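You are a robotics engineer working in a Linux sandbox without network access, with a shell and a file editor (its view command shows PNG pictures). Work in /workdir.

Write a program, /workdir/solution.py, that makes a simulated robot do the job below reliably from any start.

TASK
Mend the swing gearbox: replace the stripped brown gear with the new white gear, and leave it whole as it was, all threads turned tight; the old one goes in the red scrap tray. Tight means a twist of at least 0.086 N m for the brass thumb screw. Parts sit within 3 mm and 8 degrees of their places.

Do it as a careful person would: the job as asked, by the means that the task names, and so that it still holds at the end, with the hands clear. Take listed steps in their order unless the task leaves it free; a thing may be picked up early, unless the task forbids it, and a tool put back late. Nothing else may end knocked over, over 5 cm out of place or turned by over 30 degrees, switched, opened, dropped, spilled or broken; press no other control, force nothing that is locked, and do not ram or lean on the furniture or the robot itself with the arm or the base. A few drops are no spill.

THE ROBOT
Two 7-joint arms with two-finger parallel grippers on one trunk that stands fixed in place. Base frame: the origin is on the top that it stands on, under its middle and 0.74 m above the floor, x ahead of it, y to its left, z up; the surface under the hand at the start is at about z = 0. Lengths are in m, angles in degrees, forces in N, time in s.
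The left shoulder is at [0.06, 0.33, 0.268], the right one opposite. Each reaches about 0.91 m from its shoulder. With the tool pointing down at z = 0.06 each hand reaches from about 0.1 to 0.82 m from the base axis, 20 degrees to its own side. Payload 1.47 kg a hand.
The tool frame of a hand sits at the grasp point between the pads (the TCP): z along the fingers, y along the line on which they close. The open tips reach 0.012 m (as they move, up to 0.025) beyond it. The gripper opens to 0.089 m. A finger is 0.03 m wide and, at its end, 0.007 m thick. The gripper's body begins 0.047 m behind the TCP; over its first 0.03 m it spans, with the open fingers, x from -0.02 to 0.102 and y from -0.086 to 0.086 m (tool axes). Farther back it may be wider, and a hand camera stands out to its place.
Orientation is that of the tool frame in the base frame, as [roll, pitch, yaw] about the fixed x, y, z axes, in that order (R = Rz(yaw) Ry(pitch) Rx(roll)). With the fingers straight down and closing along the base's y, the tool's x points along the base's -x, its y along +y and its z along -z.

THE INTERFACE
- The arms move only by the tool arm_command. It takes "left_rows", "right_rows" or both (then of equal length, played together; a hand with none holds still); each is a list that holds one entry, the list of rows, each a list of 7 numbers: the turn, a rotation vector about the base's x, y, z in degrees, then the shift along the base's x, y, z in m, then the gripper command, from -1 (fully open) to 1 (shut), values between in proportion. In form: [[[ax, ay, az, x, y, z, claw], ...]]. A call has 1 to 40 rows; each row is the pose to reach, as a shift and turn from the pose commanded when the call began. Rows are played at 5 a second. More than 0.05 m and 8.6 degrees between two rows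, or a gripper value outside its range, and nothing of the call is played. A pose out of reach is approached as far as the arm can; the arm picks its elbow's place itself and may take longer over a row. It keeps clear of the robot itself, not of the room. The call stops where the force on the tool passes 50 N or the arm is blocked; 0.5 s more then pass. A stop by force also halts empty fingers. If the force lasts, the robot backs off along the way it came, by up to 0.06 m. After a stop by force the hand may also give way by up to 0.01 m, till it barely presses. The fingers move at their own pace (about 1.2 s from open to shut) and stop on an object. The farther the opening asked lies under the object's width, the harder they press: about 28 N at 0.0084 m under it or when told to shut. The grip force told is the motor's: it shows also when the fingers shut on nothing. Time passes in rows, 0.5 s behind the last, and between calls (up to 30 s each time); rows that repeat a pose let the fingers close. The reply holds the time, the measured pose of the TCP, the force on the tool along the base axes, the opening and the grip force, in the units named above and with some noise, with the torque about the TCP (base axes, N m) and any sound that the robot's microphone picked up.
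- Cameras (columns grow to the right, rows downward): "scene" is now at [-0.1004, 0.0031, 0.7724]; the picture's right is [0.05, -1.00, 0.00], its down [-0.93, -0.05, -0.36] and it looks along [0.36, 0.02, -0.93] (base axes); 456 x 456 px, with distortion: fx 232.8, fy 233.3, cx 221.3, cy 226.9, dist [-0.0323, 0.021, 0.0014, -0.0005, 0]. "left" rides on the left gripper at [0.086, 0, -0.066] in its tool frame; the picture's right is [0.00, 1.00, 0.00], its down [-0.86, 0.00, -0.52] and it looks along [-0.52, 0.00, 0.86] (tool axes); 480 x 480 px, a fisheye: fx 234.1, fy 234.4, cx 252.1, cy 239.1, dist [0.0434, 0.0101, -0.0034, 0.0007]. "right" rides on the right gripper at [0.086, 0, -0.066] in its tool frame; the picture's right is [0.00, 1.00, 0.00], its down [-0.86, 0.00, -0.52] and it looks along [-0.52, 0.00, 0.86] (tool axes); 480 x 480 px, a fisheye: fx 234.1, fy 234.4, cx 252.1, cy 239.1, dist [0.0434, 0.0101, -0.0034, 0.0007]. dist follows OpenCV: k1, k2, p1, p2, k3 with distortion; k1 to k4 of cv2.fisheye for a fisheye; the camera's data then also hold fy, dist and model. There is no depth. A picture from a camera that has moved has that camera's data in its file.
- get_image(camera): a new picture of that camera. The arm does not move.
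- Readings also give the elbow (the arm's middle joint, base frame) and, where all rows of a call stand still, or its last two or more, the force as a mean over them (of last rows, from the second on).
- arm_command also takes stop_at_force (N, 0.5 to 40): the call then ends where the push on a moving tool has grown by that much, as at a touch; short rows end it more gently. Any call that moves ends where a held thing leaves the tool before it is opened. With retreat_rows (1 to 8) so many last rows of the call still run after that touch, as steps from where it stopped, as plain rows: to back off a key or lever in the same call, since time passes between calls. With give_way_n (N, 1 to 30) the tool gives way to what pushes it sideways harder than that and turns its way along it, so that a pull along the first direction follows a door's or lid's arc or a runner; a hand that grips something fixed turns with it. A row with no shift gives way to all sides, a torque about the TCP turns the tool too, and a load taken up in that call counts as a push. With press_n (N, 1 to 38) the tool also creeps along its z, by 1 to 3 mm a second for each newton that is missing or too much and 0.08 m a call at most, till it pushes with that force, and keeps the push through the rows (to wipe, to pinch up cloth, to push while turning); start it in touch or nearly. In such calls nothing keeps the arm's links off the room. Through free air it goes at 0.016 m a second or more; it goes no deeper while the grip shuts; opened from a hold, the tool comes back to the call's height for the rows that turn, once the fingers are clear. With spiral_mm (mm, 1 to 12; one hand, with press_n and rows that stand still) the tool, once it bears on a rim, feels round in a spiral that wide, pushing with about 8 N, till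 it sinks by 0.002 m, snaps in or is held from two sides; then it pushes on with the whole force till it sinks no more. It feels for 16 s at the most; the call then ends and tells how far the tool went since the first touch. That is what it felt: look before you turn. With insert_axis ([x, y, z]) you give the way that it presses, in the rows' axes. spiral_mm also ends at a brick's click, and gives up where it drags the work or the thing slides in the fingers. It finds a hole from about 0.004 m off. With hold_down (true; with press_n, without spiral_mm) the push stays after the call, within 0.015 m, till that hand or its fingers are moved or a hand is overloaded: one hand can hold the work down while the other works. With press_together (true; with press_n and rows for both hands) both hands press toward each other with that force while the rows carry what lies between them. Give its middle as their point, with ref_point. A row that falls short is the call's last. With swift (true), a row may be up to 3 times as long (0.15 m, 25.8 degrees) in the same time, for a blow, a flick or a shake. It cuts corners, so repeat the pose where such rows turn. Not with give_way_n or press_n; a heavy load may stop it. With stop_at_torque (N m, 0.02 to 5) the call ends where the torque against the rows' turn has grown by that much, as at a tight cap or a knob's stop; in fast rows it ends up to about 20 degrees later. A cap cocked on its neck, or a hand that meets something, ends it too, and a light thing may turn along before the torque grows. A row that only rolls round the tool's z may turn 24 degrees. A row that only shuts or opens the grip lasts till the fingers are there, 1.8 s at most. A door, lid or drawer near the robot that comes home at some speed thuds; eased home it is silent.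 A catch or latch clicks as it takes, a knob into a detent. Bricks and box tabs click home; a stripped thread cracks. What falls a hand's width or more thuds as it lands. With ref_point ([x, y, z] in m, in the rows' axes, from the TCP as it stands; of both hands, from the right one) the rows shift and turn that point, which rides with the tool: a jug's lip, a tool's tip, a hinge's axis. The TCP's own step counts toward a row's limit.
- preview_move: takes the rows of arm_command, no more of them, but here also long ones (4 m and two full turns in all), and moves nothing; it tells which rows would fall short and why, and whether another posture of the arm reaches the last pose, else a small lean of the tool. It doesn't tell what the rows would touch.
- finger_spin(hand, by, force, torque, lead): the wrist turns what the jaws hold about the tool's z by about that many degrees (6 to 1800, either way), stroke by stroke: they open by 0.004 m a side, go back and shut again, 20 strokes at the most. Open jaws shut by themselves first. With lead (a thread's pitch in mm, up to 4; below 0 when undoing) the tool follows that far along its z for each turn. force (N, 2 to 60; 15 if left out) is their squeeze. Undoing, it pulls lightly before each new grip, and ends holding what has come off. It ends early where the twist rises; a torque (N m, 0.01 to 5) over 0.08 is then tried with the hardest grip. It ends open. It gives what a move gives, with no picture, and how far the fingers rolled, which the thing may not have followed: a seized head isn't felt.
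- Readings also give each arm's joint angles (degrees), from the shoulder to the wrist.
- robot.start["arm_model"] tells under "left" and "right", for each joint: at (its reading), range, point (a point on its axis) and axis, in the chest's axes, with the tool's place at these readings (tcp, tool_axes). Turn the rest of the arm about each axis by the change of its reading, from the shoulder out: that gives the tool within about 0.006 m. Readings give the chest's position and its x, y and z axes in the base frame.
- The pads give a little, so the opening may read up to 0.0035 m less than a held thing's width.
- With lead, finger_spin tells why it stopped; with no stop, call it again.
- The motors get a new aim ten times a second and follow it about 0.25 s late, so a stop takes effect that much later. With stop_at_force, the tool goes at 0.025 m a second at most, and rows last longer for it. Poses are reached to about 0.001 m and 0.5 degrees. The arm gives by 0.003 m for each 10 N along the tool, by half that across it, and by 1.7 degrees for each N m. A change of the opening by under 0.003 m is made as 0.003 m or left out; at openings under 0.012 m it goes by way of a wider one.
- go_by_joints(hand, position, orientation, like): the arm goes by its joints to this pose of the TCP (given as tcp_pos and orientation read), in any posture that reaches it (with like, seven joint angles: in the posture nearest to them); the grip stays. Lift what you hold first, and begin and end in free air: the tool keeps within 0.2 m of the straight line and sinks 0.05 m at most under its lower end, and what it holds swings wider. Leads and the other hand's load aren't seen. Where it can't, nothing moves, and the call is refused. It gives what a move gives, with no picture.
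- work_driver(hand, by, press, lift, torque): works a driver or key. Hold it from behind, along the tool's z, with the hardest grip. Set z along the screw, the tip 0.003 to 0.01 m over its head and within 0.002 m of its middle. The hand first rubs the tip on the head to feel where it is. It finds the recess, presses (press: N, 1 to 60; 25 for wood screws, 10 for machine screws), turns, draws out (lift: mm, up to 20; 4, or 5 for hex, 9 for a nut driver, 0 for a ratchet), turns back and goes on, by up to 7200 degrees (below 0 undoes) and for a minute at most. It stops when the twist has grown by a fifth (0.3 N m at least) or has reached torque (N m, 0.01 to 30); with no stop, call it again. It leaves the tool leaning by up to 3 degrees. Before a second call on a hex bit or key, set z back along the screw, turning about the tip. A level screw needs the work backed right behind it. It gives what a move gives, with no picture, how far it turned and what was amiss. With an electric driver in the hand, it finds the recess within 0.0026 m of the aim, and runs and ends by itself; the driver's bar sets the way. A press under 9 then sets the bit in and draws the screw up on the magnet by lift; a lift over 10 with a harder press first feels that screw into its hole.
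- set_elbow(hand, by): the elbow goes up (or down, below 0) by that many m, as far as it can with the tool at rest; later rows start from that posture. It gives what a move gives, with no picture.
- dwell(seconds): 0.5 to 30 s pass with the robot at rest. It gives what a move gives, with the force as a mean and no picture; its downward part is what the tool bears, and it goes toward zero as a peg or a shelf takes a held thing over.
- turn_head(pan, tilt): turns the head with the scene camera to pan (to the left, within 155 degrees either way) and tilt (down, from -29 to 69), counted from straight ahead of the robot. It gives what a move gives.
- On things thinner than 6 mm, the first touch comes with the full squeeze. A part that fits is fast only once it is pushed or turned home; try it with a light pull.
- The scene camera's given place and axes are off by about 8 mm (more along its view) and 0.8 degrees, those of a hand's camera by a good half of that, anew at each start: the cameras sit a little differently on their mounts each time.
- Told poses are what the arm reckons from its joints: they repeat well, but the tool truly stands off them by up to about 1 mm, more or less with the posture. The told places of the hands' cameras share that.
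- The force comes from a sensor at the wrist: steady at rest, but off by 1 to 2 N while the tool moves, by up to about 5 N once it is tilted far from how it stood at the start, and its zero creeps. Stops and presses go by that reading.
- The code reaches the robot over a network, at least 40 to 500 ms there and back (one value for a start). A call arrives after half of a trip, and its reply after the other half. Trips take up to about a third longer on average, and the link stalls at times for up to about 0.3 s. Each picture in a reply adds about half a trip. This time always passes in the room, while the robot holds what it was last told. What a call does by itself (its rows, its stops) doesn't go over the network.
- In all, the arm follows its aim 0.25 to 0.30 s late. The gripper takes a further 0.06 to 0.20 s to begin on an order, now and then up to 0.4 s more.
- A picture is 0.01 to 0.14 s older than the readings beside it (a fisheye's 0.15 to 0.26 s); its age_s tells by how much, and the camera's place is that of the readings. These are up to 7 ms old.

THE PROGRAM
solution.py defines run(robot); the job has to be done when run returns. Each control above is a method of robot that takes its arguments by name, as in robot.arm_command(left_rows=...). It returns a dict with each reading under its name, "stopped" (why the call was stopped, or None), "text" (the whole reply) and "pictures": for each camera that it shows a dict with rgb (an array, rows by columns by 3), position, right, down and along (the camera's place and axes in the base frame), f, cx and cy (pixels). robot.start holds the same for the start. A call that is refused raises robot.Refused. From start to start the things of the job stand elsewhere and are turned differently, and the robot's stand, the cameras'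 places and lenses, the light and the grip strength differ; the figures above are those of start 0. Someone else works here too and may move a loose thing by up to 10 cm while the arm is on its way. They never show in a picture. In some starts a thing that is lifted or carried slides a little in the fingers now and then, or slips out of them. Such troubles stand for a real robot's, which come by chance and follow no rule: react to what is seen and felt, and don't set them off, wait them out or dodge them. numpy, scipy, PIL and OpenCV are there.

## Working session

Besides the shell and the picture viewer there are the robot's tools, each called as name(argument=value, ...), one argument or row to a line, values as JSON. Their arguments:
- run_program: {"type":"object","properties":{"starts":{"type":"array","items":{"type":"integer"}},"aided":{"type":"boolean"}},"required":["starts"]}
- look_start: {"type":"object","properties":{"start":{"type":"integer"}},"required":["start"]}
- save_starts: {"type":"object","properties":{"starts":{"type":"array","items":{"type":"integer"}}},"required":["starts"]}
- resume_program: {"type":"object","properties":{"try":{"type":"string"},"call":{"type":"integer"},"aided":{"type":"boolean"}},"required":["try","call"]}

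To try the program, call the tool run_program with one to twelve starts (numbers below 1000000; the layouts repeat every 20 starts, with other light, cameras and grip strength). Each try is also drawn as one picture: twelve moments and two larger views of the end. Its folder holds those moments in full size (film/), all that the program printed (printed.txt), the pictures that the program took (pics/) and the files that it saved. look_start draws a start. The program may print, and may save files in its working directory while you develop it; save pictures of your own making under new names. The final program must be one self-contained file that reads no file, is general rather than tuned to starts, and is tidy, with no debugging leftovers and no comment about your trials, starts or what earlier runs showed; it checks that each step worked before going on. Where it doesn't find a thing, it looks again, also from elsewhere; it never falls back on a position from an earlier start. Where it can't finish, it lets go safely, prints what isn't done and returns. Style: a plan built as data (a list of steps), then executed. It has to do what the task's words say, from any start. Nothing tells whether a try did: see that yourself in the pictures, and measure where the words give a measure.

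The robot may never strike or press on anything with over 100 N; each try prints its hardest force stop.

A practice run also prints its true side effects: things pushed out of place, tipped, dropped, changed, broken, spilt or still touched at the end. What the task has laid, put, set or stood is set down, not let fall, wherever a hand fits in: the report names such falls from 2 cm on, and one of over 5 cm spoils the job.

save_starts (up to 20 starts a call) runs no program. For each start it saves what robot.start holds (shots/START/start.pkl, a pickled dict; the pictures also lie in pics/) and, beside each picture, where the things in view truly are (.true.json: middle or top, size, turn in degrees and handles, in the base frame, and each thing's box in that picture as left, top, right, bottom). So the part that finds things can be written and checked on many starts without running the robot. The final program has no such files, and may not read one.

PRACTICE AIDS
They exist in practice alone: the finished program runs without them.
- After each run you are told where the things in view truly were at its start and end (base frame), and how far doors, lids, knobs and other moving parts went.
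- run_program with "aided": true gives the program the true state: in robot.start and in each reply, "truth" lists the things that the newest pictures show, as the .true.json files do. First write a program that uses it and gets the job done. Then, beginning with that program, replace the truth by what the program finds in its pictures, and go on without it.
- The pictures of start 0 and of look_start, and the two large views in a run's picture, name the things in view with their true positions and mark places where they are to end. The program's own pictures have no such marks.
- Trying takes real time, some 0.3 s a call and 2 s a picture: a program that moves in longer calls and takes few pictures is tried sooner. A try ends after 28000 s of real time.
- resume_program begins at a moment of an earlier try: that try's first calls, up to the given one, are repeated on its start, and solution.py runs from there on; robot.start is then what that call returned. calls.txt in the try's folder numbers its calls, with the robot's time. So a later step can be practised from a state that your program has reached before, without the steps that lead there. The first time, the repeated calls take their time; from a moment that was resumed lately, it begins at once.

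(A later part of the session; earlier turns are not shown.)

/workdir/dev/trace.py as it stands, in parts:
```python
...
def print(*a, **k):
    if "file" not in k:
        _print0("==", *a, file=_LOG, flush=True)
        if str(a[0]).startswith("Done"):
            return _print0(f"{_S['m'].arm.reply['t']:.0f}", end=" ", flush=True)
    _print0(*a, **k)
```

run_program(
  starts=[94,95,96,97,98,99,100,101,102,103,104,105],
  aided=false,
)

```text
start 94: the program ran to its end; ended at 928 s after 494 calls; force stops 0; side effects: none; picture: runs/042_start94/film.png
truly, at the start (base frame, m): white gear middle [0.153, -0.185, 0.013], turned 85.0 degrees; cream gearbox cover middle [0.323, -0.133, 0.081], turned -90.0 degrees; brass thumb screw middle [0.283, -0.12, 0.081], turned -90.0 degrees; brass thumb screw middle [0.363, -0.12, 0.081], turned -90.0 degrees; black swing knob middle [0.323, -0.12, 0.105], turned -90.0 degrees; red scrap tray top [0.303, 0.135, 0.004], turned -90.0 degrees; screw block middle [0.368, -0.355, 0.009], turned -90.0 degrees; leaflet middle [0.598, -0.207, 0.133], turned -88.0 degrees; red scrap tray middle [0.303, 0.135, 0.012], turned -90.0 degrees; black dimmer knob middle [0.353, 0.295, 0.008], turned -90.0 degrees; cream fan regulator middle [0.273, 0.325, 0.02], turned -90.0 degrees; blue regulator knob middle [0.353, 0.355, 0.008], turned -55.0 degrees
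truly, at the end (base frame, m): white gear middle [0.323, -0.12, 0.069], turned 25.0 degrees; cream gearbox cover middle [0.322, -0.133, 0.081], turned -91.0 degrees; brass thumb screw middle [0.283, -0.12, 0.081], turned 42.0 degrees; brass thumb screw middle [0.363, -0.12, 0.081], turned -43.0 degrees; black swing knob middle [0.323, -0.12, 0.105], turned -90.0 degrees; stripped brown gear middle [0.303, 0.135, 0.017], turned -90.0 degrees; red scrap tray top [0.303, 0.135, 0.004], turned -90.0 degrees; red scrap tray middle [0.303, 0.135, 0.012], turned -90.0 degrees; black dimmer knob middle [0.353, 0.295, 0.008], turned -90.0 degrees; white socket module middle [0.273, 0.41, 0.015], turned -90.0 degrees; cream fan regulator middle [0.273, 0.325, 0.02], turned -90.0 degrees; fan switchboard middle [0.333, 0.6, 0.023], turned -90.0 degrees; grey dimmer module middle [0.353, 0.42, 0.02], turned -90.0 degrees; blue regulator knob middle [0.353, 0.355, 0.008], turned -55.0 degrees; leaflet middle [0.598, -0.207, 0.133], turned -88.0 degrees
Done: find the gearbox, the screw block, the tray and the white gear.
Done: pull the knob off.
Done: take the near screw out.
Done: take the far screw out.
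Done: lift the cover off.
Done: put the brown gear in the scrap tray.
Done: fit the white gear.
Done: put the cover on.
Done: put the far screw in.
Done: start the far screw's thread.
Done: put the near screw in.
Done: start the near screw's thread.
Done: tighten the near screw.
Done: tighten the far screw.
Done: put the knob on.
Done: press the knob home.
Done: check the work.

start 95: the program ran to its end; ended at 953 s after 461 calls; force stops 0; side effects: none; picture: runs/042_start95/film.png
truly, at the start (base frame, m): white gear middle [0.203, -0.088, 0.013], turned 36.0 degrees; cream gearbox cover middle [0.323, -0.033, 0.081], turned -90.0 degrees; brass thumb screw middle [0.283, -0.02, 0.081], turned -90.0 degrees; brass thumb screw middle [0.363, -0.02, 0.081], turned -90.0 degrees; black swing knob middle [0.323, -0.02, 0.105], turned -90.0 degrees; red scrap tray top [0.197, 0.018, 0.004], turned 1.0 degrees; leaflet middle [0.535, 0.012, 0.133], turned -87.0 degrees; screw block middle [0.368, -0.255, 0.009], turned -90.0 degrees; red scrap tray middle [0.197, 0.018, 0.012], turned 1.0 degrees; black dimmer knob middle [0.353, 0.395, 0.008], turned -90.0 degrees; cream fan regulator middle [0.273, 0.425, 0.02], turned -90.0 degrees
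truly, at the end (base frame, m): white gear middle [0.323, -0.02, 0.069], turned 39.0 degrees; cream gearbox cover middle [0.323, -0.033, 0.081], turned -90.0 degrees; brass thumb screw middle [0.283, -0.02, 0.081], turned 109.0 degrees; brass thumb screw middle [0.363, -0.02, 0.081], turned 14.0 degrees; black swing knob middle [0.323, -0.02, 0.105], turned -89.0 degrees; stripped brown gear middle [0.197, 0.016, 0.017], turned -90.0 degrees; red scrap tray top [0.197, 0.018, 0.004], turned 1.0 degrees; red scrap tray middle [0.197, 0.018, 0.012], turned 1.0 degrees; white socket module middle [0.273, 0.51, 0.015], turned -90.0 degrees; cream fan regulator middle [0.273, 0.425, 0.02], turned -90.0 degrees; grey dimmer module middle [0.353, 0.52, 0.02], turned -90.0 degrees; blue regulator knob middle [0.353, 0.455, 0.008], turned -55.0 degrees; leaflet middle [0.535, 0.012, 0.133], turned -87.0 degrees; black dimmer knob middle [0.353, 0.395, 0.008], turned -90.0 degrees; screw block middle [0.368, -0.255, 0.009], turned -90.0 degrees; fan switchboard middle [0.333, 0.7, 0.023], turned -90.0 degrees
Done: find the gearbox, the screw block, the tray and the white gear.
Done: pull the knob off.
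Done: take the near screw out.
Done: take the far screw out.
Done: lift the cover off.
Done: put the brown gear in the scrap tray.
Done: fit the white gear.
Done: put the cover on.
Done: put the far screw in.
Done: start the far screw's thread.
Done: put the near screw in.
Done: start the near screw's thread.
Done: tighten the near screw.
Done: tighten the far screw.
Done: put the knob on.
Done: press the knob home.
Done: check the work.

start 96: the program ran to its end; ended at 1050 s after 524 calls; force stops 0; side effects: none; picture: runs/042_start96/film.png
truly, at the start (base frame, m): white gear middle [0.103, -0.16, 0.013], turned 130.0 degrees; cream gearbox cover middle [0.323, -0.033, 0.081], turned -90.0 degrees; brass thumb screw middle [0.283, -0.02, 0.081], turned -90.0 degrees; brass thumb screw middle [0.363, -0.02, 0.081], turned -90.0 degrees; black swing knob middle [0.323, -0.02, 0.105], turned -90.0 degrees; red scrap tray top [0.303, 0.235, 0.004], turned -90.0 degrees; leaflet middle [0.511, 0.105, 0.133], turned -89.0 degrees; red scrap tray middle [0.303, 0.235, 0.012], turned -90.0 degrees; screw block middle [0.368, -0.255, 0.009], turned -90.0 degrees; black dimmer knob middle [0.353, 0.395, 0.008], turned -90.0 degrees; cream fan regulator middle [0.273, 0.425, 0.02], turned -90.0 degrees; blue regulator knob middle [0.353, 0.455, 0.008], turned -55.0 degrees
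truly, at the end (base frame, m): white gear middle [0.323, -0.02, 0.069], turned 95.0 degrees; cream gearbox cover middle [0.323, -0.033, 0.081], turned -90.0 degrees; brass thumb screw middle [0.283, -0.02, 0.081], turned 38.0 degrees; brass thumb screw middle [0.363, -0.02, 0.081], turned 22.0 degrees; black swing knob middle [0.323, -0.02, 0.105], turned -90.0 degrees; stripped brown gear middle [0.302, 0.233, 0.017], turned -90.0 degrees; red scrap tray top [0.303, 0.235, 0.004], turned -90.0 degrees; red scrap tray middle [0.303, 0.235, 0.012], turned -90.0 degrees; leaflet middle [0.511, 0.105, 0.133], turned -89.0 degrees; white socket module middle [0.273, 0.51, 0.015], turned -90.0 degrees; black dimmer knob middle [0.353, 0.395, 0.008], turned -90.0 degrees; cream fan regulator middle [0.273, 0.425, 0.02], turned -90.0 degrees; grey dimmer module middle [0.353, 0.52, 0.02], turned -90.0 degrees; blue regulator knob middle [0.353, 0.455, 0.008], turned -55.0 degrees; fan switchboard middle [0.333, 0.7, 0.023], turned -90.0 degrees
Done: find the gearbox, the screw block, the tray and the white gear.
Done: pull the knob off.
Done: take the near screw out.
Done: take the far screw out.
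Done: lift the cover off.
Done: put the brown gear in the scrap tray.
Done: fit the white gear.
Done: put the cover on.
Done: put the far screw in.
Done: start the far screw's thread.
Done: put the near screw in.
Done: start the near screw's thread.
Done: tighten the near screw.
Done: tighten the far screw.
Done: put the knob on.
Done: press the knob home.
Done: check the work.

start 97: the program ran to its end; ended at 916 s after 477 calls; force stops 0; side effects: none; picture: runs/042_start97/film.png
truly, at the start (base frame, m): white gear middle [0.419, -0.188, 0.013], turned 172.0 degrees; cream gearbox cover middle [0.323, -0.233, 0.081], turned -90.0 degrees; brass thumb screw middle [0.283, -0.22, 0.081], turned -90.0 degrees; brass thumb screw middle [0.363, -0.22, 0.081], turned -90.0 degrees; black swing knob middle [0.323, -0.22, 0.105], turned -90.0 degrees; red scrap tray top [0.303, 0.035, 0.004], turned -90.0 degrees; red scrap tray middle [0.303, 0.035, 0.012], turned -90.0 degrees; screw block middle [0.368, -0.455, 0.009], turned -90.0 degrees; leaflet middle [0.589, -0.248, 0.133], turned -78.0 degrees; black dimmer knob middle [0.353, 0.195, 0.008], turned -90.0 degrees; cream fan regulator middle [0.273, 0.225, 0.02], turned -90.0 degrees; blue regulator knob middle [0.353, 0.255, 0.008], turned -55.0 degrees
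truly, at the end (base frame, m): white gear middle [0.323, -0.22, 0.069], turned 93.0 degrees; cream gearbox cover middle [0.323, -0.233, 0.081], turned -90.0 degrees; brass thumb screw middle [0.283, -0.22, 0.081], turned 48.0 degrees; brass thumb screw middle [0.363, -0.22, 0.081], turned 40.0 degrees; black swing knob middle [0.323, -0.22, 0.105], turned -90.0 degrees; stripped brown gear middle [0.304, 0.034, 0.017], turned -90.0 degrees; red scrap tray top [0.303, 0.035, 0.004], turned -90.0 degrees; red scrap tray middle [0.303, 0.035, 0.012], turned -90.0 degrees; black dimmer knob middle [0.353, 0.195, 0.008], turned -90.0 degrees; fan switchboard middle [0.333, 0.5, 0.023], turned -90.0 degrees; cream fan regulator middle [0.273, 0.225, 0.02], turned -90.0 degrees; blue regulator knob middle [0.353, 0.255, 0.008], turned -55.0 degrees; white socket module middle [0.273, 0.31, 0.015], turned -90.0 degrees; grey dimmer module middle [0.353, 0.32, 0.02], turned -90.0 degrees; leaflet middle [0.589, -0.248, 0.133], turned -78.0 degrees
Done: find the gearbox, the screw block, the tray and the white gear.
Done: pull the knob off.
Done: take the near screw out.
Done: take the far screw out.
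Done: lift the cover off.
Done: put the brown gear in the scrap tray.
Done: fit the white gear.
Done: put the cover on.
Done: put the far screw in.
Done: start the far screw's thread.
Done: put the near screw in.
Done: start the near screw's thread.
Done: tighten the near screw.
Done: tighten the far screw.
Done: put the knob on.
Done: press the knob home.
Done: check the work.

start 98: the program ran to its end; ended at 922 s after 470 calls; force stops 0; side effects: none; picture: runs/042_start98/film.png
truly, at the start (base frame, m): white gear middle [0.328, -0.255, 0.013], turned -69.0 degrees; cream gearbox cover middle [0.323, -0.133, 0.081], turned -90.0 degrees; brass thumb screw middle [0.283, -0.12, 0.081], turned -90.0 degrees; brass thumb screw middle [0.363, -0.12, 0.081], turned -90.0 degrees; black swing knob middle [0.323, -0.12, 0.105], turned -90.0 degrees; red scrap tray top [0.303, 0.135, 0.004], turned -90.0 degrees; red scrap tray middle [0.303, 0.135, 0.012], turned -90.0 degrees; screw block middle [0.368, -0.355, 0.009], turned -90.0 degrees; leaflet middle [0.587, -0.103, 0.133], turned -77.0 degrees; black dimmer knob middle [0.353, 0.295, 0.008], turned -90.0 degrees; cream fan regulator middle [0.273, 0.325, 0.02], turned -90.0 degrees; blue regulator knob middle [0.353, 0.355, 0.008], turned -55.0 degrees
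truly, at the end (base frame, m): white gear middle [0.323, -0.12, 0.069], turned -69.0 degrees; cream gearbox cover middle [0.323, -0.133, 0.081], turned -90.0 degrees; brass thumb screw middle [0.283, -0.12, 0.081], turned 38.0 degrees; brass thumb screw middle [0.363, -0.12, 0.081], turned 29.0 degrees; black swing knob middle [0.323, -0.12, 0.105], turned -90.0 degrees; stripped brown gear middle [0.303, 0.136, 0.017], turned -90.0 degrees; red scrap tray top [0.303, 0.135, 0.004], turned -90.0 degrees; red scrap tray middle [0.303, 0.135, 0.012], turned -90.0 degrees; black dimmer knob middle [0.353, 0.295, 0.008], turned -90.0 degrees; white socket module middle [0.273, 0.41, 0.015], turned -90.0 degrees; cream fan regulator middle [0.273, 0.325, 0.02], turned -90.0 degrees; fan switchboard middle [0.333, 0.6, 0.023], turned -90.0 degrees; grey dimmer module middle [0.353, 0.42, 0.02], turned -90.0 degrees; blue regulator knob middle [0.353, 0.355, 0.008], turned -55.0 degrees; leaflet middle [0.587, -0.103, 0.133], turned -77.0 degrees
Done: find the gearbox, the screw block, the tray and the white gear.
Done: pull the knob off.
Done: take the near screw out.
Done: take the far screw out.
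Done: lift the cover off.
Done: put the brown gear in the scrap tray.
Done: fit the white gear.
Done: put the cover on.
Done: put the far screw in.
Done: start the far screw's thread.
Done: put the near screw in.
Done: start the near screw's thread.
Done: tighten the near screw.
Done: tighten the far screw.
Done: put the knob on.
Done: press the knob home.
Done: check the work.

start 99: the program ran to its end; ended at 936 s after 474 calls; force stops 0; side effects: none; picture: runs/042_start99/film.png
truly, at the start (base frame, m): white gear middle [0.126, -0.142, 0.013], turned -151.0 degrees; cream gearbox cover middle [0.323, -0.183, 0.081], turned -90.0 degrees; brass thumb screw middle [0.283, -0.17, 0.081], turned -90.0 degrees; brass thumb screw middle [0.363, -0.17, 0.081], turned -90.0 degrees; black swing knob middle [0.323, -0.17, 0.105], turned -90.0 degrees; red scrap tray top [0.303, 0.085, 0.004], turned -90.0 degrees; screw block middle [0.368, -0.405, 0.009], turned -90.0 degrees; red scrap tray middle [0.303, 0.085, 0.012], turned -90.0 degrees; black dimmer knob middle [0.353, 0.245, 0.008], turned -90.0 degrees; leaflet middle [0.615, -0.091, 0.133], turned -89.0 degrees; cream fan regulator middle [0.273, 0.275, 0.02], turned -90.0 degrees
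truly, at the end (base frame, m): white gear middle [0.323, -0.17, 0.069], turned -150.0 degrees; cream gearbox cover middle [0.323, -0.183, 0.081], turned -89.0 degrees; brass thumb screw middle [0.283, -0.17, 0.081], turned 39.0 degrees; brass thumb screw middle [0.363, -0.17, 0.081], turned 44.0 degrees; black swing knob middle [0.323, -0.17, 0.105], turned -91.0 degrees; stripped brown gear middle [0.303, 0.085, 0.017], turned -90.0 degrees; red scrap tray top [0.303, 0.085, 0.004], turned -90.0 degrees; red scrap tray middle [0.303, 0.085, 0.012], turned -90.0 degrees; black dimmer knob middle [0.353, 0.245, 0.008], turned -90.0 degrees; cream fan regulator middle [0.273, 0.275, 0.02], turned -90.0 degrees; fan switchboard middle [0.333, 0.55, 0.023], turned -90.0 degrees; white socket module middle [0.273, 0.36, 0.015], turned -90.0 degrees; leaflet middle [0.615, -0.091, 0.133], turned -89.0 degrees; blue regulator knob middle [0.353, 0.305, 0.008], turned -55.0 degrees; grey dimmer module middle [0.353, 0.37, 0.02], turned -90.0 degrees
Done: find the gearbox, the screw block, the tray and the white gear.
Done: pull the knob off.
Done: take the near screw out.
Done: take the far screw out.
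Done: lift the cover off.
Done: put the brown gear in the scrap tray.
Done: fit the white gear.
Done: put the cover on.
Done: put the far screw in.
Done: start the far screw's thread.
Done: put the near screw in.
Done: start the near screw's thread.
Done: tighten the near screw.
Done: tighten the far screw.
Done: put the knob on.
Done: press the knob home.
Done: check the work.

start 100: the program ran to its end; ended at 953 s after 470 calls; force stops 0; side effects: none; picture: runs/042_start100/film.png
truly, at the start (base frame, m): white gear middle [0.213, -0.068, 0.013], turned -113.0 degrees; cream gearbox cover middle [0.323, -0.133, 0.081], turned -90.0 degrees; brass thumb screw middle [0.283, -0.12, 0.081], turned -90.0 degrees; brass thumb screw middle [0.363, -0.12, 0.081], turned -90.0 degrees; black swing knob middle [0.323, -0.12, 0.105], turned -90.0 degrees; red scrap tray top [0.303, 0.135, 0.004], turned -90.0 degrees; red scrap tray middle [0.303, 0.135, 0.012], turned -90.0 degrees; screw block middle [0.368, -0.355, 0.009], turned -90.0 degrees; leaflet middle [0.593, -0.018, 0.133], turned -95.0 degrees; black dimmer knob middle [0.353, 0.295, 0.008], turned -90.0 degrees; cream fan regulator middle [0.273, 0.325, 0.02], turned -90.0 degrees; blue regulator knob middle [0.353, 0.355, 0.008], turned -55.0 degrees; grey dimmer module middle [0.353, 0.42, 0.02], turned -90.0 degrees; white socket module middle [0.273, 0.41, 0.015], turned -90.0 degrees
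truly, at the end (base frame, m): white gear middle [0.323, -0.12, 0.069], turned -114.0 degrees; cream gearbox cover middle [0.322, -0.133, 0.081], turned -91.0 degrees; brass thumb screw middle [0.283, -0.12, 0.081], turned 41.0 degrees; brass thumb screw middle [0.363, -0.12, 0.081], turned -45.0 degrees; black swing knob middle [0.323, -0.12, 0.105], turned -90.0 degrees; stripped brown gear middle [0.303, 0.134, 0.017], turned -90.0 degrees; red scrap tray top [0.303, 0.135, 0.004], turned -90.0 degrees; red scrap tray middle [0.303, 0.135, 0.012], turned -90.0 degrees; black dimmer knob middle [0.353, 0.295, 0.008], turned -90.0 degrees; white socket module middle [0.273, 0.41, 0.015], turned -90.0 degrees; leaflet middle [0.593, -0.018, 0.133], turned -95.0 degrees; cream fan regulator middle [0.273, 0.325, 0.02], turned -90.0 degrees; fan switchboard middle [0.333, 0.6, 0.023], turned -90.0 degrees; grey dimmer module middle [0.353, 0.42, 0.02], turned -90.0 degrees; blue regulator knob middle [0.353, 0.355, 0.008], turned -55.0 degrees
Done: find the gearbox, the screw block, the tray and the white gear.
Done: pull the knob off.
Done: take the near screw out.
Done: take the far screw out.
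Done: lift the cover off.
Done: put the brown gear in the scrap tray.
Done: fit the white gear.
Done: put the cover on.
Done: put the far screw in.
Done: start the far screw's thread.
Done: put the near screw in.
Done: start the near screw's thread.
Done: tighten the near screw.
Done: tighten the far screw.
Done: put the knob on.
Done: press the knob home.
Done: check the work.

start 101: the program ran to its end; ended at 1071 s after 467 calls; force stops 0; side effects: none; picture: runs/042_start101/film.png
truly, at the start (base frame, m): white gear middle [0.42, -0.003, 0.013], turned -106.0 degrees; cream gearbox cover middle [0.323, -0.033, 0.081], turned -90.0 degrees; brass thumb screw middle [0.283, -0.02, 0.081], turned -90.0 degrees; brass thumb screw middle [0.363, -0.02, 0.081], turned -90.0 degrees; black swing knob middle [0.323, -0.02, 0.105], turned -90.0 degrees; red scrap tray top [0.208, 0.029, 0.004], turned -142.0 degrees; screw block middle [0.368, -0.255, 0.009], turned -90.0 degrees; red scrap tray middle [0.208, 0.029, 0.012], turned -142.0 degrees; leaflet middle [0.624, 0.011, 0.133], turned -87.0 degrees; black dimmer knob middle [0.353, 0.395, 0.008], turned -90.0 degrees; cream fan regulator middle [0.273, 0.425, 0.02], turned -90.0 degrees; blue regulator knob middle [0.353, 0.455, 0.008], turned -55.0 degrees
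truly, at the end (base frame, m): white gear middle [0.323, -0.02, 0.069], turned 164.0 degrees; cream gearbox cover middle [0.322, -0.033, 0.081], turned -91.0 degrees; brass thumb screw middle [0.283, -0.02, 0.081], turned 27.0 degrees; brass thumb screw middle [0.363, -0.02, 0.081], turned 18.0 degrees; black swing knob middle [0.323, -0.02, 0.105], turned -89.0 degrees; stripped brown gear middle [0.209, 0.03, 0.017], turned -90.0 degrees; red scrap tray top [0.208, 0.029, 0.004], turned -142.0 degrees; red scrap tray middle [0.208, 0.029, 0.012], turned -142.0 degrees; white socket module middle [0.273, 0.51, 0.015], turned -90.0 degrees; cream fan regulator middle [0.273, 0.425, 0.02], turned -90.0 degrees; grey dimmer module middle [0.353, 0.52, 0.02], turned -90.0 degrees; blue regulator knob middle [0.353, 0.455, 0.008], turned -55.0 degrees; black dimmer knob middle [0.353, 0.395, 0.008], turned -90.0 degrees; screw block middle [0.368, -0.255, 0.009], turned -90.0 degrees; fan switchboard middle [0.333, 0.7, 0.023], turned -90.0 degrees; leaflet middle [0.624, 0.011, 0.133], turned -87.0 degrees
Done: find the gearbox, the screw block, the tray and the white gear.
Done: pull the knob off.
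Done: take the near screw out.
Done: take the far screw out.
Done: lift the cover off.
Done: put the brown gear in the scrap tray.
Done: fit the white gear.
Done: put the cover on.
Done: put the far screw in.
Done: start the far screw's thread.
Done: put the near screw in.
Done: start the near screw's thread.
Done: tighten the near screw.
Done: tighten the far screw.
Done: put the knob on.
Done: press the knob home.
Done: check the work.

start 102: the program ran to its end; ended at 883 s after 463 calls; force stops 0; side effects: none; picture: runs/042_start102/film.png
truly, at the start (base frame, m): white gear middle [0.186, -0.126, 0.013], turned -101.0 degrees; cream gearbox cover middle [0.323, -0.133, 0.081], turned -90.0 degrees; brass thumb screw middle [0.283, -0.12, 0.081], turned -90.0 degrees; brass thumb screw middle [0.363, -0.12, 0.081], turned -90.0 degrees; black swing knob middle [0.323, -0.12, 0.105], turned -90.0 degrees; red scrap tray top [0.303, 0.135, 0.004], turned -90.0 degrees; red scrap tray middle [0.303, 0.135, 0.012], turned -90.0 degrees; leaflet middle [0.573, -0.05, 0.133], turned -81.0 degrees; screw block middle [0.368, -0.355, 0.009], turned -90.0 degrees; black dimmer knob middle [0.353, 0.295, 0.008], turned -90.0 degrees
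truly, at the end (base frame, m): white gear middle [0.323, -0.12, 0.069], turned -100.0 degrees; cream gearbox cover middle [0.323, -0.133, 0.081], turned -90.0 degrees; brass thumb screw middle [0.283, -0.12, 0.081], turned 42.0 degrees; brass thumb screw middle [0.363, -0.12, 0.081], turned 32.0 degrees; black swing knob middle [0.323, -0.12, 0.105], turned -90.0 degrees; stripped brown gear middle [0.305, 0.134, 0.017], turned -90.0 degrees; red scrap tray top [0.303, 0.135, 0.004], turned -90.0 degrees; red scrap tray middle [0.303, 0.135, 0.012], turned -90.0 degrees; black dimmer knob middle [0.353, 0.295, 0.008], turned -90.0 degrees; leaflet middle [0.573, -0.05, 0.133], turned -81.0 degrees; white socket module middle [0.273, 0.41, 0.015], turned -90.0 degrees; cream fan regulator middle [0.273, 0.325, 0.02], turned -90.0 degrees; fan switchboard middle [0.333, 0.6, 0.023], turned -90.0 degrees; grey dimmer module middle [0.353, 0.42, 0.02], turned -90.0 degrees; blue regulator knob middle [0.353, 0.355, 0.008], turned -55.0 degrees
Done: find the gearbox, the screw block, the tray and the white gear.
Done: pull the knob off.
Done: take the near screw out.
Done: take the far screw out.
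Done: lift the cover off.
Done: put the brown gear in the scrap tray.
Done: fit the white gear.
Done: put the cover on.
Done: put the far screw in.
Done: start the far screw's thread.
Done: put the near screw in.
Done: start the near screw's thread.
Done: tighten the near screw.
Done: tighten the far screw.
Done: put the knob on.
Done: press the knob home.
Done: check the work.

start 103: the program ran to its end; ended at 955 s after 504 calls; force stops 0; side effects: none; picture: runs/042_start103/film.png
truly, at the start (base frame, m): white gear middle [0.431, -0.069, 0.013], turned -171.0 degrees; cream gearbox cover middle [0.323, -0.133, 0.081], turned -90.0 degrees; brass thumb screw middle [0.283, -0.12, 0.081], turned -90.0 degrees; brass thumb screw middle [0.363, -0.12, 0.081], turned -90.0 degrees; black swing knob middle [0.323, -0.12, 0.105], turned -90.0 degrees; red scrap tray top [0.303, 0.135, 0.004], turned -90.0 degrees; screw block middle [0.368, -0.355, 0.009], turned -90.0 degrees; leaflet middle [0.602, -0.111, 0.133], turned -98.0 degrees; red scrap tray middle [0.303, 0.135, 0.012], turned -90.0 degrees; black dimmer knob middle [0.353, 0.295, 0.008], turned -90.0 degrees
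truly, at the end (base frame, m): white gear middle [0.323, -0.12, 0.069], turned -95.0 degrees; cream gearbox cover middle [0.323, -0.133, 0.081], turned -89.0 degrees; brass thumb screw middle [0.283, -0.12, 0.081], turned 35.0 degrees; brass thumb screw middle [0.363, -0.12, 0.081], turned 28.0 degrees; black swing knob middle [0.323, -0.12, 0.105], turned -159.0 degrees; stripped brown gear middle [0.302, 0.135, 0.017], turned -90.0 degrees; red scrap tray top [0.303, 0.135, 0.004], turned -90.0 degrees; red scrap tray middle [0.303, 0.135, 0.012], turned -90.0 degrees; black dimmer knob middle [0.353, 0.295, 0.008], turned -90.0 degrees; white socket module middle [0.273, 0.41, 0.015], turned -90.0 degrees; cream fan regulator middle [0.273, 0.325, 0.02], turned -90.0 degrees; fan switchboard middle [0.333, 0.6, 0.023], turned -90.0 degrees; grey dimmer module middle [0.353, 0.42, 0.02], turned -90.0 degrees; blue regulator knob middle [0.353, 0.355, 0.008], turned -55.0 degrees; leaflet middle [0.602, -0.111, 0.133], turned -98.0 degrees
Done: find the gearbox, the screw block, the tray and the white gear.
Done: pull the knob off.
Done: take the near screw out.
Done: take the far screw out.
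Done: lift the cover off.
Done: put the brown gear in the scrap tray.
Done: fit the white gear.
Done: put the cover on.
Done: put the far screw in.
Done: start the far screw's thread.
Done: put the near screw in.
Done: start the near screw's thread.
Done: tighten the near screw.
Done: tighten the far screw.
Mishap: the knob slipped out of the fingers.
Done: put the knob on.
Done: press the knob home.
Done: check the work.

start 104: the program ran to its end; ended at 1279 s after 663 calls; force stops 0; side effects: none; picture: runs/042_start104/film.png
truly, at the start (base frame, m): white gear middle [0.251, -0.268, 0.013], turned -141.0 degrees; cream gearbox cover middle [0.323, -0.183, 0.081], turned -90.0 degrees; brass thumb screw middle [0.283, -0.17, 0.081], turned -90.0 degrees; brass thumb screw middle [0.363, -0.17, 0.081], turned -90.0 degrees; black swing knob middle [0.323, -0.17, 0.105], turned -90.0 degrees; red scrap tray top [0.303, 0.085, 0.004], turned -90.0 degrees; leaflet middle [0.564, -0.167, 0.133], turned -83.0 degrees; screw block middle [0.368, -0.405, 0.009], turned -90.0 degrees; red scrap tray middle [0.303, 0.085, 0.012], turned -90.0 degrees; black dimmer knob middle [0.353, 0.245, 0.008], turned -90.0 degrees
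truly, at the end (base frame, m): white gear middle [0.323, -0.17, 0.069], turned -140.0 degrees; cream gearbox cover middle [0.323, -0.183, 0.081], turned -90.0 degrees; brass thumb screw middle [0.283, -0.17, 0.081], turned -77.0 degrees; brass thumb screw middle [0.363, -0.17, 0.081], turned 36.0 degrees; black swing knob middle [0.323, -0.17, 0.105], turned -90.0 degrees; stripped brown gear middle [0.303, 0.085, 0.017], turned -90.0 degrees; red scrap tray top [0.303, 0.085, 0.004], turned -90.0 degrees; red scrap tray middle [0.303, 0.085, 0.012], turned -90.0 degrees; black dimmer knob middle [0.353, 0.245, 0.008], turned -90.0 degrees; cream fan regulator middle [0.273, 0.275, 0.02], turned -90.0 degrees; fan switchboard middle [0.333, 0.55, 0.023], turned -90.0 degrees; white socket module middle [0.273, 0.36, 0.015], turned -90.0 degrees; leaflet middle [0.564, -0.167, 0.133], turned -83.0 degrees; blue regulator knob middle [0.353, 0.305, 0.008], turned -55.0 degrees; grey dimmer module middle [0.353, 0.37, 0.02], turned -90.0 degrees
Done: find the gearbox, the screw block, the tray and the white gear.
Done: pull the knob off.
Done: take the near screw out.
Done: take the far screw out.
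Done: lift the cover off.
Done: put the brown gear in the scrap tray.
Done: fit the white gear.
Done: put the cover on.
Done: put the far screw in.
Done: start the far screw's thread.
Mishap: the near screw slipped out of the fingers.
Mishap: the near screw slipped out of the fingers.
Done: put the near screw in.
Done: start the near screw's thread.
Done: tighten the near screw.
Done: tighten the far screw.
Done: put the knob on.
Done: press the knob home.
Done: check the work.

start 105: the program ran to its end; ended at 957 s after 451 calls; force stops 0; side effects: none; picture: runs/042_start105/film.png
truly, at the start (base frame, m): white gear middle [0.145, -0.019, 0.013], turned 167.0 degrees; cream gearbox cover middle [0.323, -0.033, 0.081], turned -90.0 degrees; brass thumb screw middle [0.283, -0.02, 0.081], turned -90.0 degrees; brass thumb screw middle [0.363, -0.02, 0.081], turned -90.0 degrees; black swing knob middle [0.323, -0.02, 0.105], turned -90.0 degrees; red scrap tray top [0.303, 0.235, 0.004], turned -90.0 degrees; leaflet middle [0.588, 0.051, 0.133], turned -88.0 degrees; red scrap tray middle [0.303, 0.235, 0.012], turned -90.0 degrees; screw block middle [0.368, -0.255, 0.009], turned -90.0 degrees; black dimmer knob middle [0.353, 0.395, 0.008], turned -90.0 degrees; cream fan regulator middle [0.273, 0.425, 0.02], turned -90.0 degrees
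truly, at the end (base frame, m): white gear middle [0.323, -0.02, 0.069], turned 167.0 degrees; cream gearbox cover middle [0.323, -0.033, 0.081], turned -90.0 degrees; brass thumb screw middle [0.283, -0.02, 0.081], turned 28.0 degrees; brass thumb screw middle [0.363, -0.02, 0.081], turned 20.0 degrees; black swing knob middle [0.323, -0.02, 0.105], turned -89.0 degrees; stripped brown gear middle [0.303, 0.234, 0.017], turned -90.0 degrees; red scrap tray top [0.303, 0.235, 0.004], turned -90.0 degrees; red scrap tray middle [0.303, 0.235, 0.012], turned -90.0 degrees; white socket module middle [0.273, 0.51, 0.015], turned -90.0 degrees; black dimmer knob middle [0.353, 0.395, 0.008], turned -90.0 degrees; cream fan regulator middle [0.273, 0.425, 0.02], turned -90.0 degrees; grey dimmer module middle [0.353, 0.52, 0.02], turned -90.0 degrees; leaflet middle [0.588, 0.051, 0.133], turned -88.0 degrees; blue regulator knob middle [0.353, 0.455, 0.008], turned -55.0 degrees; fan switchboard middle [0.333, 0.7, 0.023], turned -90.0 degrees
Done: find the gearbox, the screw block, the tray and the white gear.
Done: pull the knob off.
Done: take the near screw out.
Done: take the far screw out.
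Done: lift the cover off.
Done: put the brown gear in the scrap tray.
Done: fit the white gear.
Done: put the cover on.
Done: put the far screw in.
Done: start the far screw's thread.
Done: put the near screw in.
Done: start the near screw's thread.
Done: tighten the near screw.
Done: tighten the far screw.
Done: put the knob on.
Done: press the knob home.
Done: check the work.
```

View /workdir/runs/042_start104/film.png

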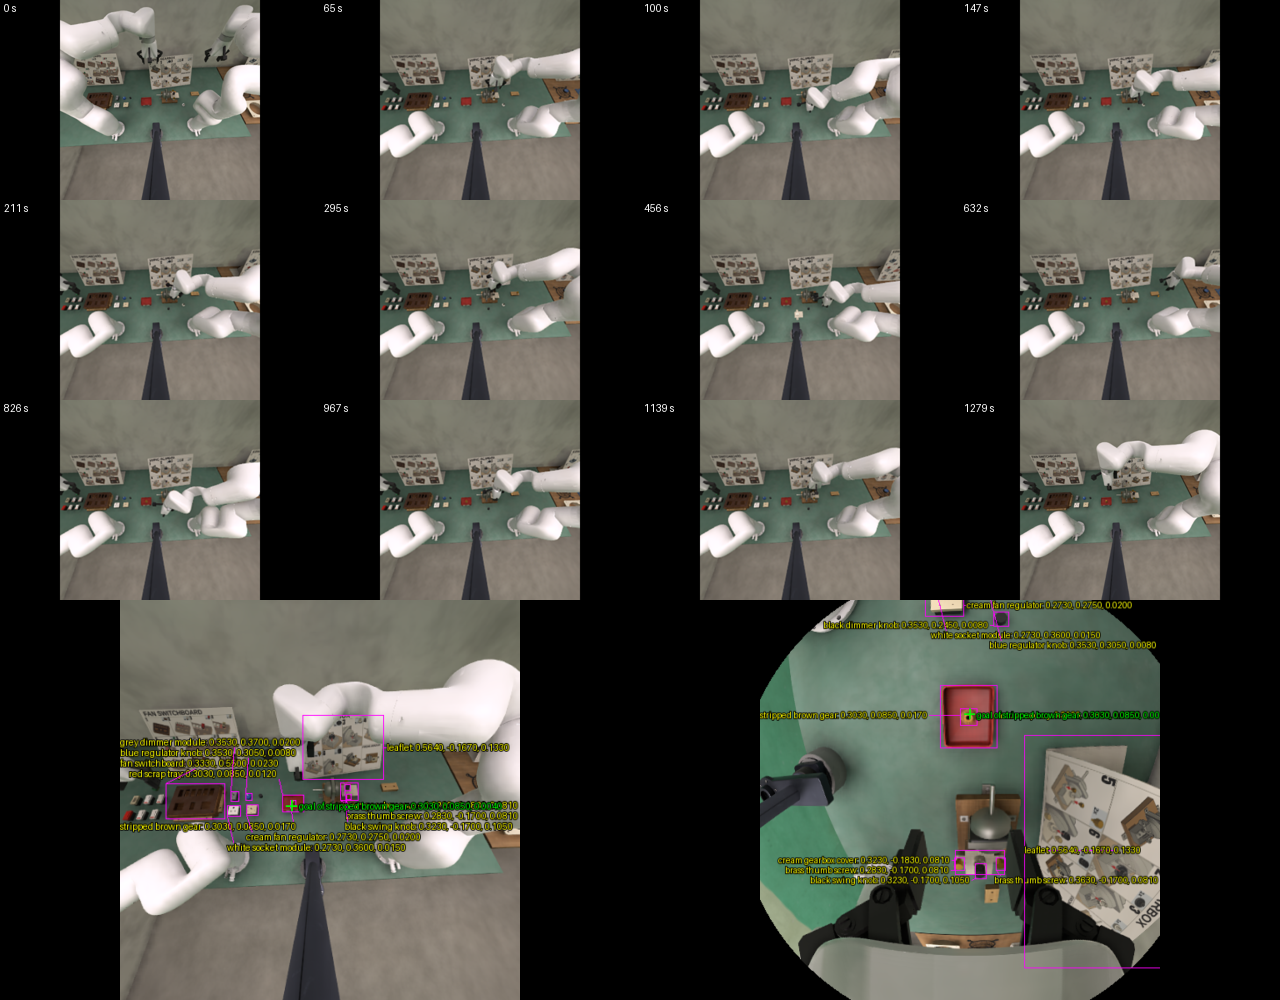

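```bash
cd /workdir && cmp solution.py dev/clean_042.py && echo same && python3 -c "import ast;ast.parse(open('solution.py').read());print('parses')" && ls -d runs/042_* && for d in runs/042_*; do echo "== $d: $(grep -c Done $d/printed.txt) done"; grep -v '^Done' $d/printed.txt | head -8; done
```

```text
same
parses
runs/042_start100
runs/042_start101
runs/042_start102
runs/042_start103
runs/042_start104
runs/042_start105
runs/042_start94
runs/042_start95
runs/042_start96
runs/042_start97
runs/042_start98
runs/042_start99
== runs/042_start100: 17 done
== runs/042_start101: 17 done
== runs/042_start102: 17 done
== runs/042_start103: 17 done
Mishap: the knob slipped out of the fingers.
== runs/042_start104: 17 done
Mishap: the near screw slipped out of the fingers.
Mishap: the near screw slipped out of the fingers.
== runs/042_start105: 17 done
== runs/042_start94: 17 done
== runs/042_start95: 17 done
== runs/042_start96: 17 done
== runs/042_start97: 17 done
== runs/042_start98: 17 done
== runs/042_start99: 17 done
```

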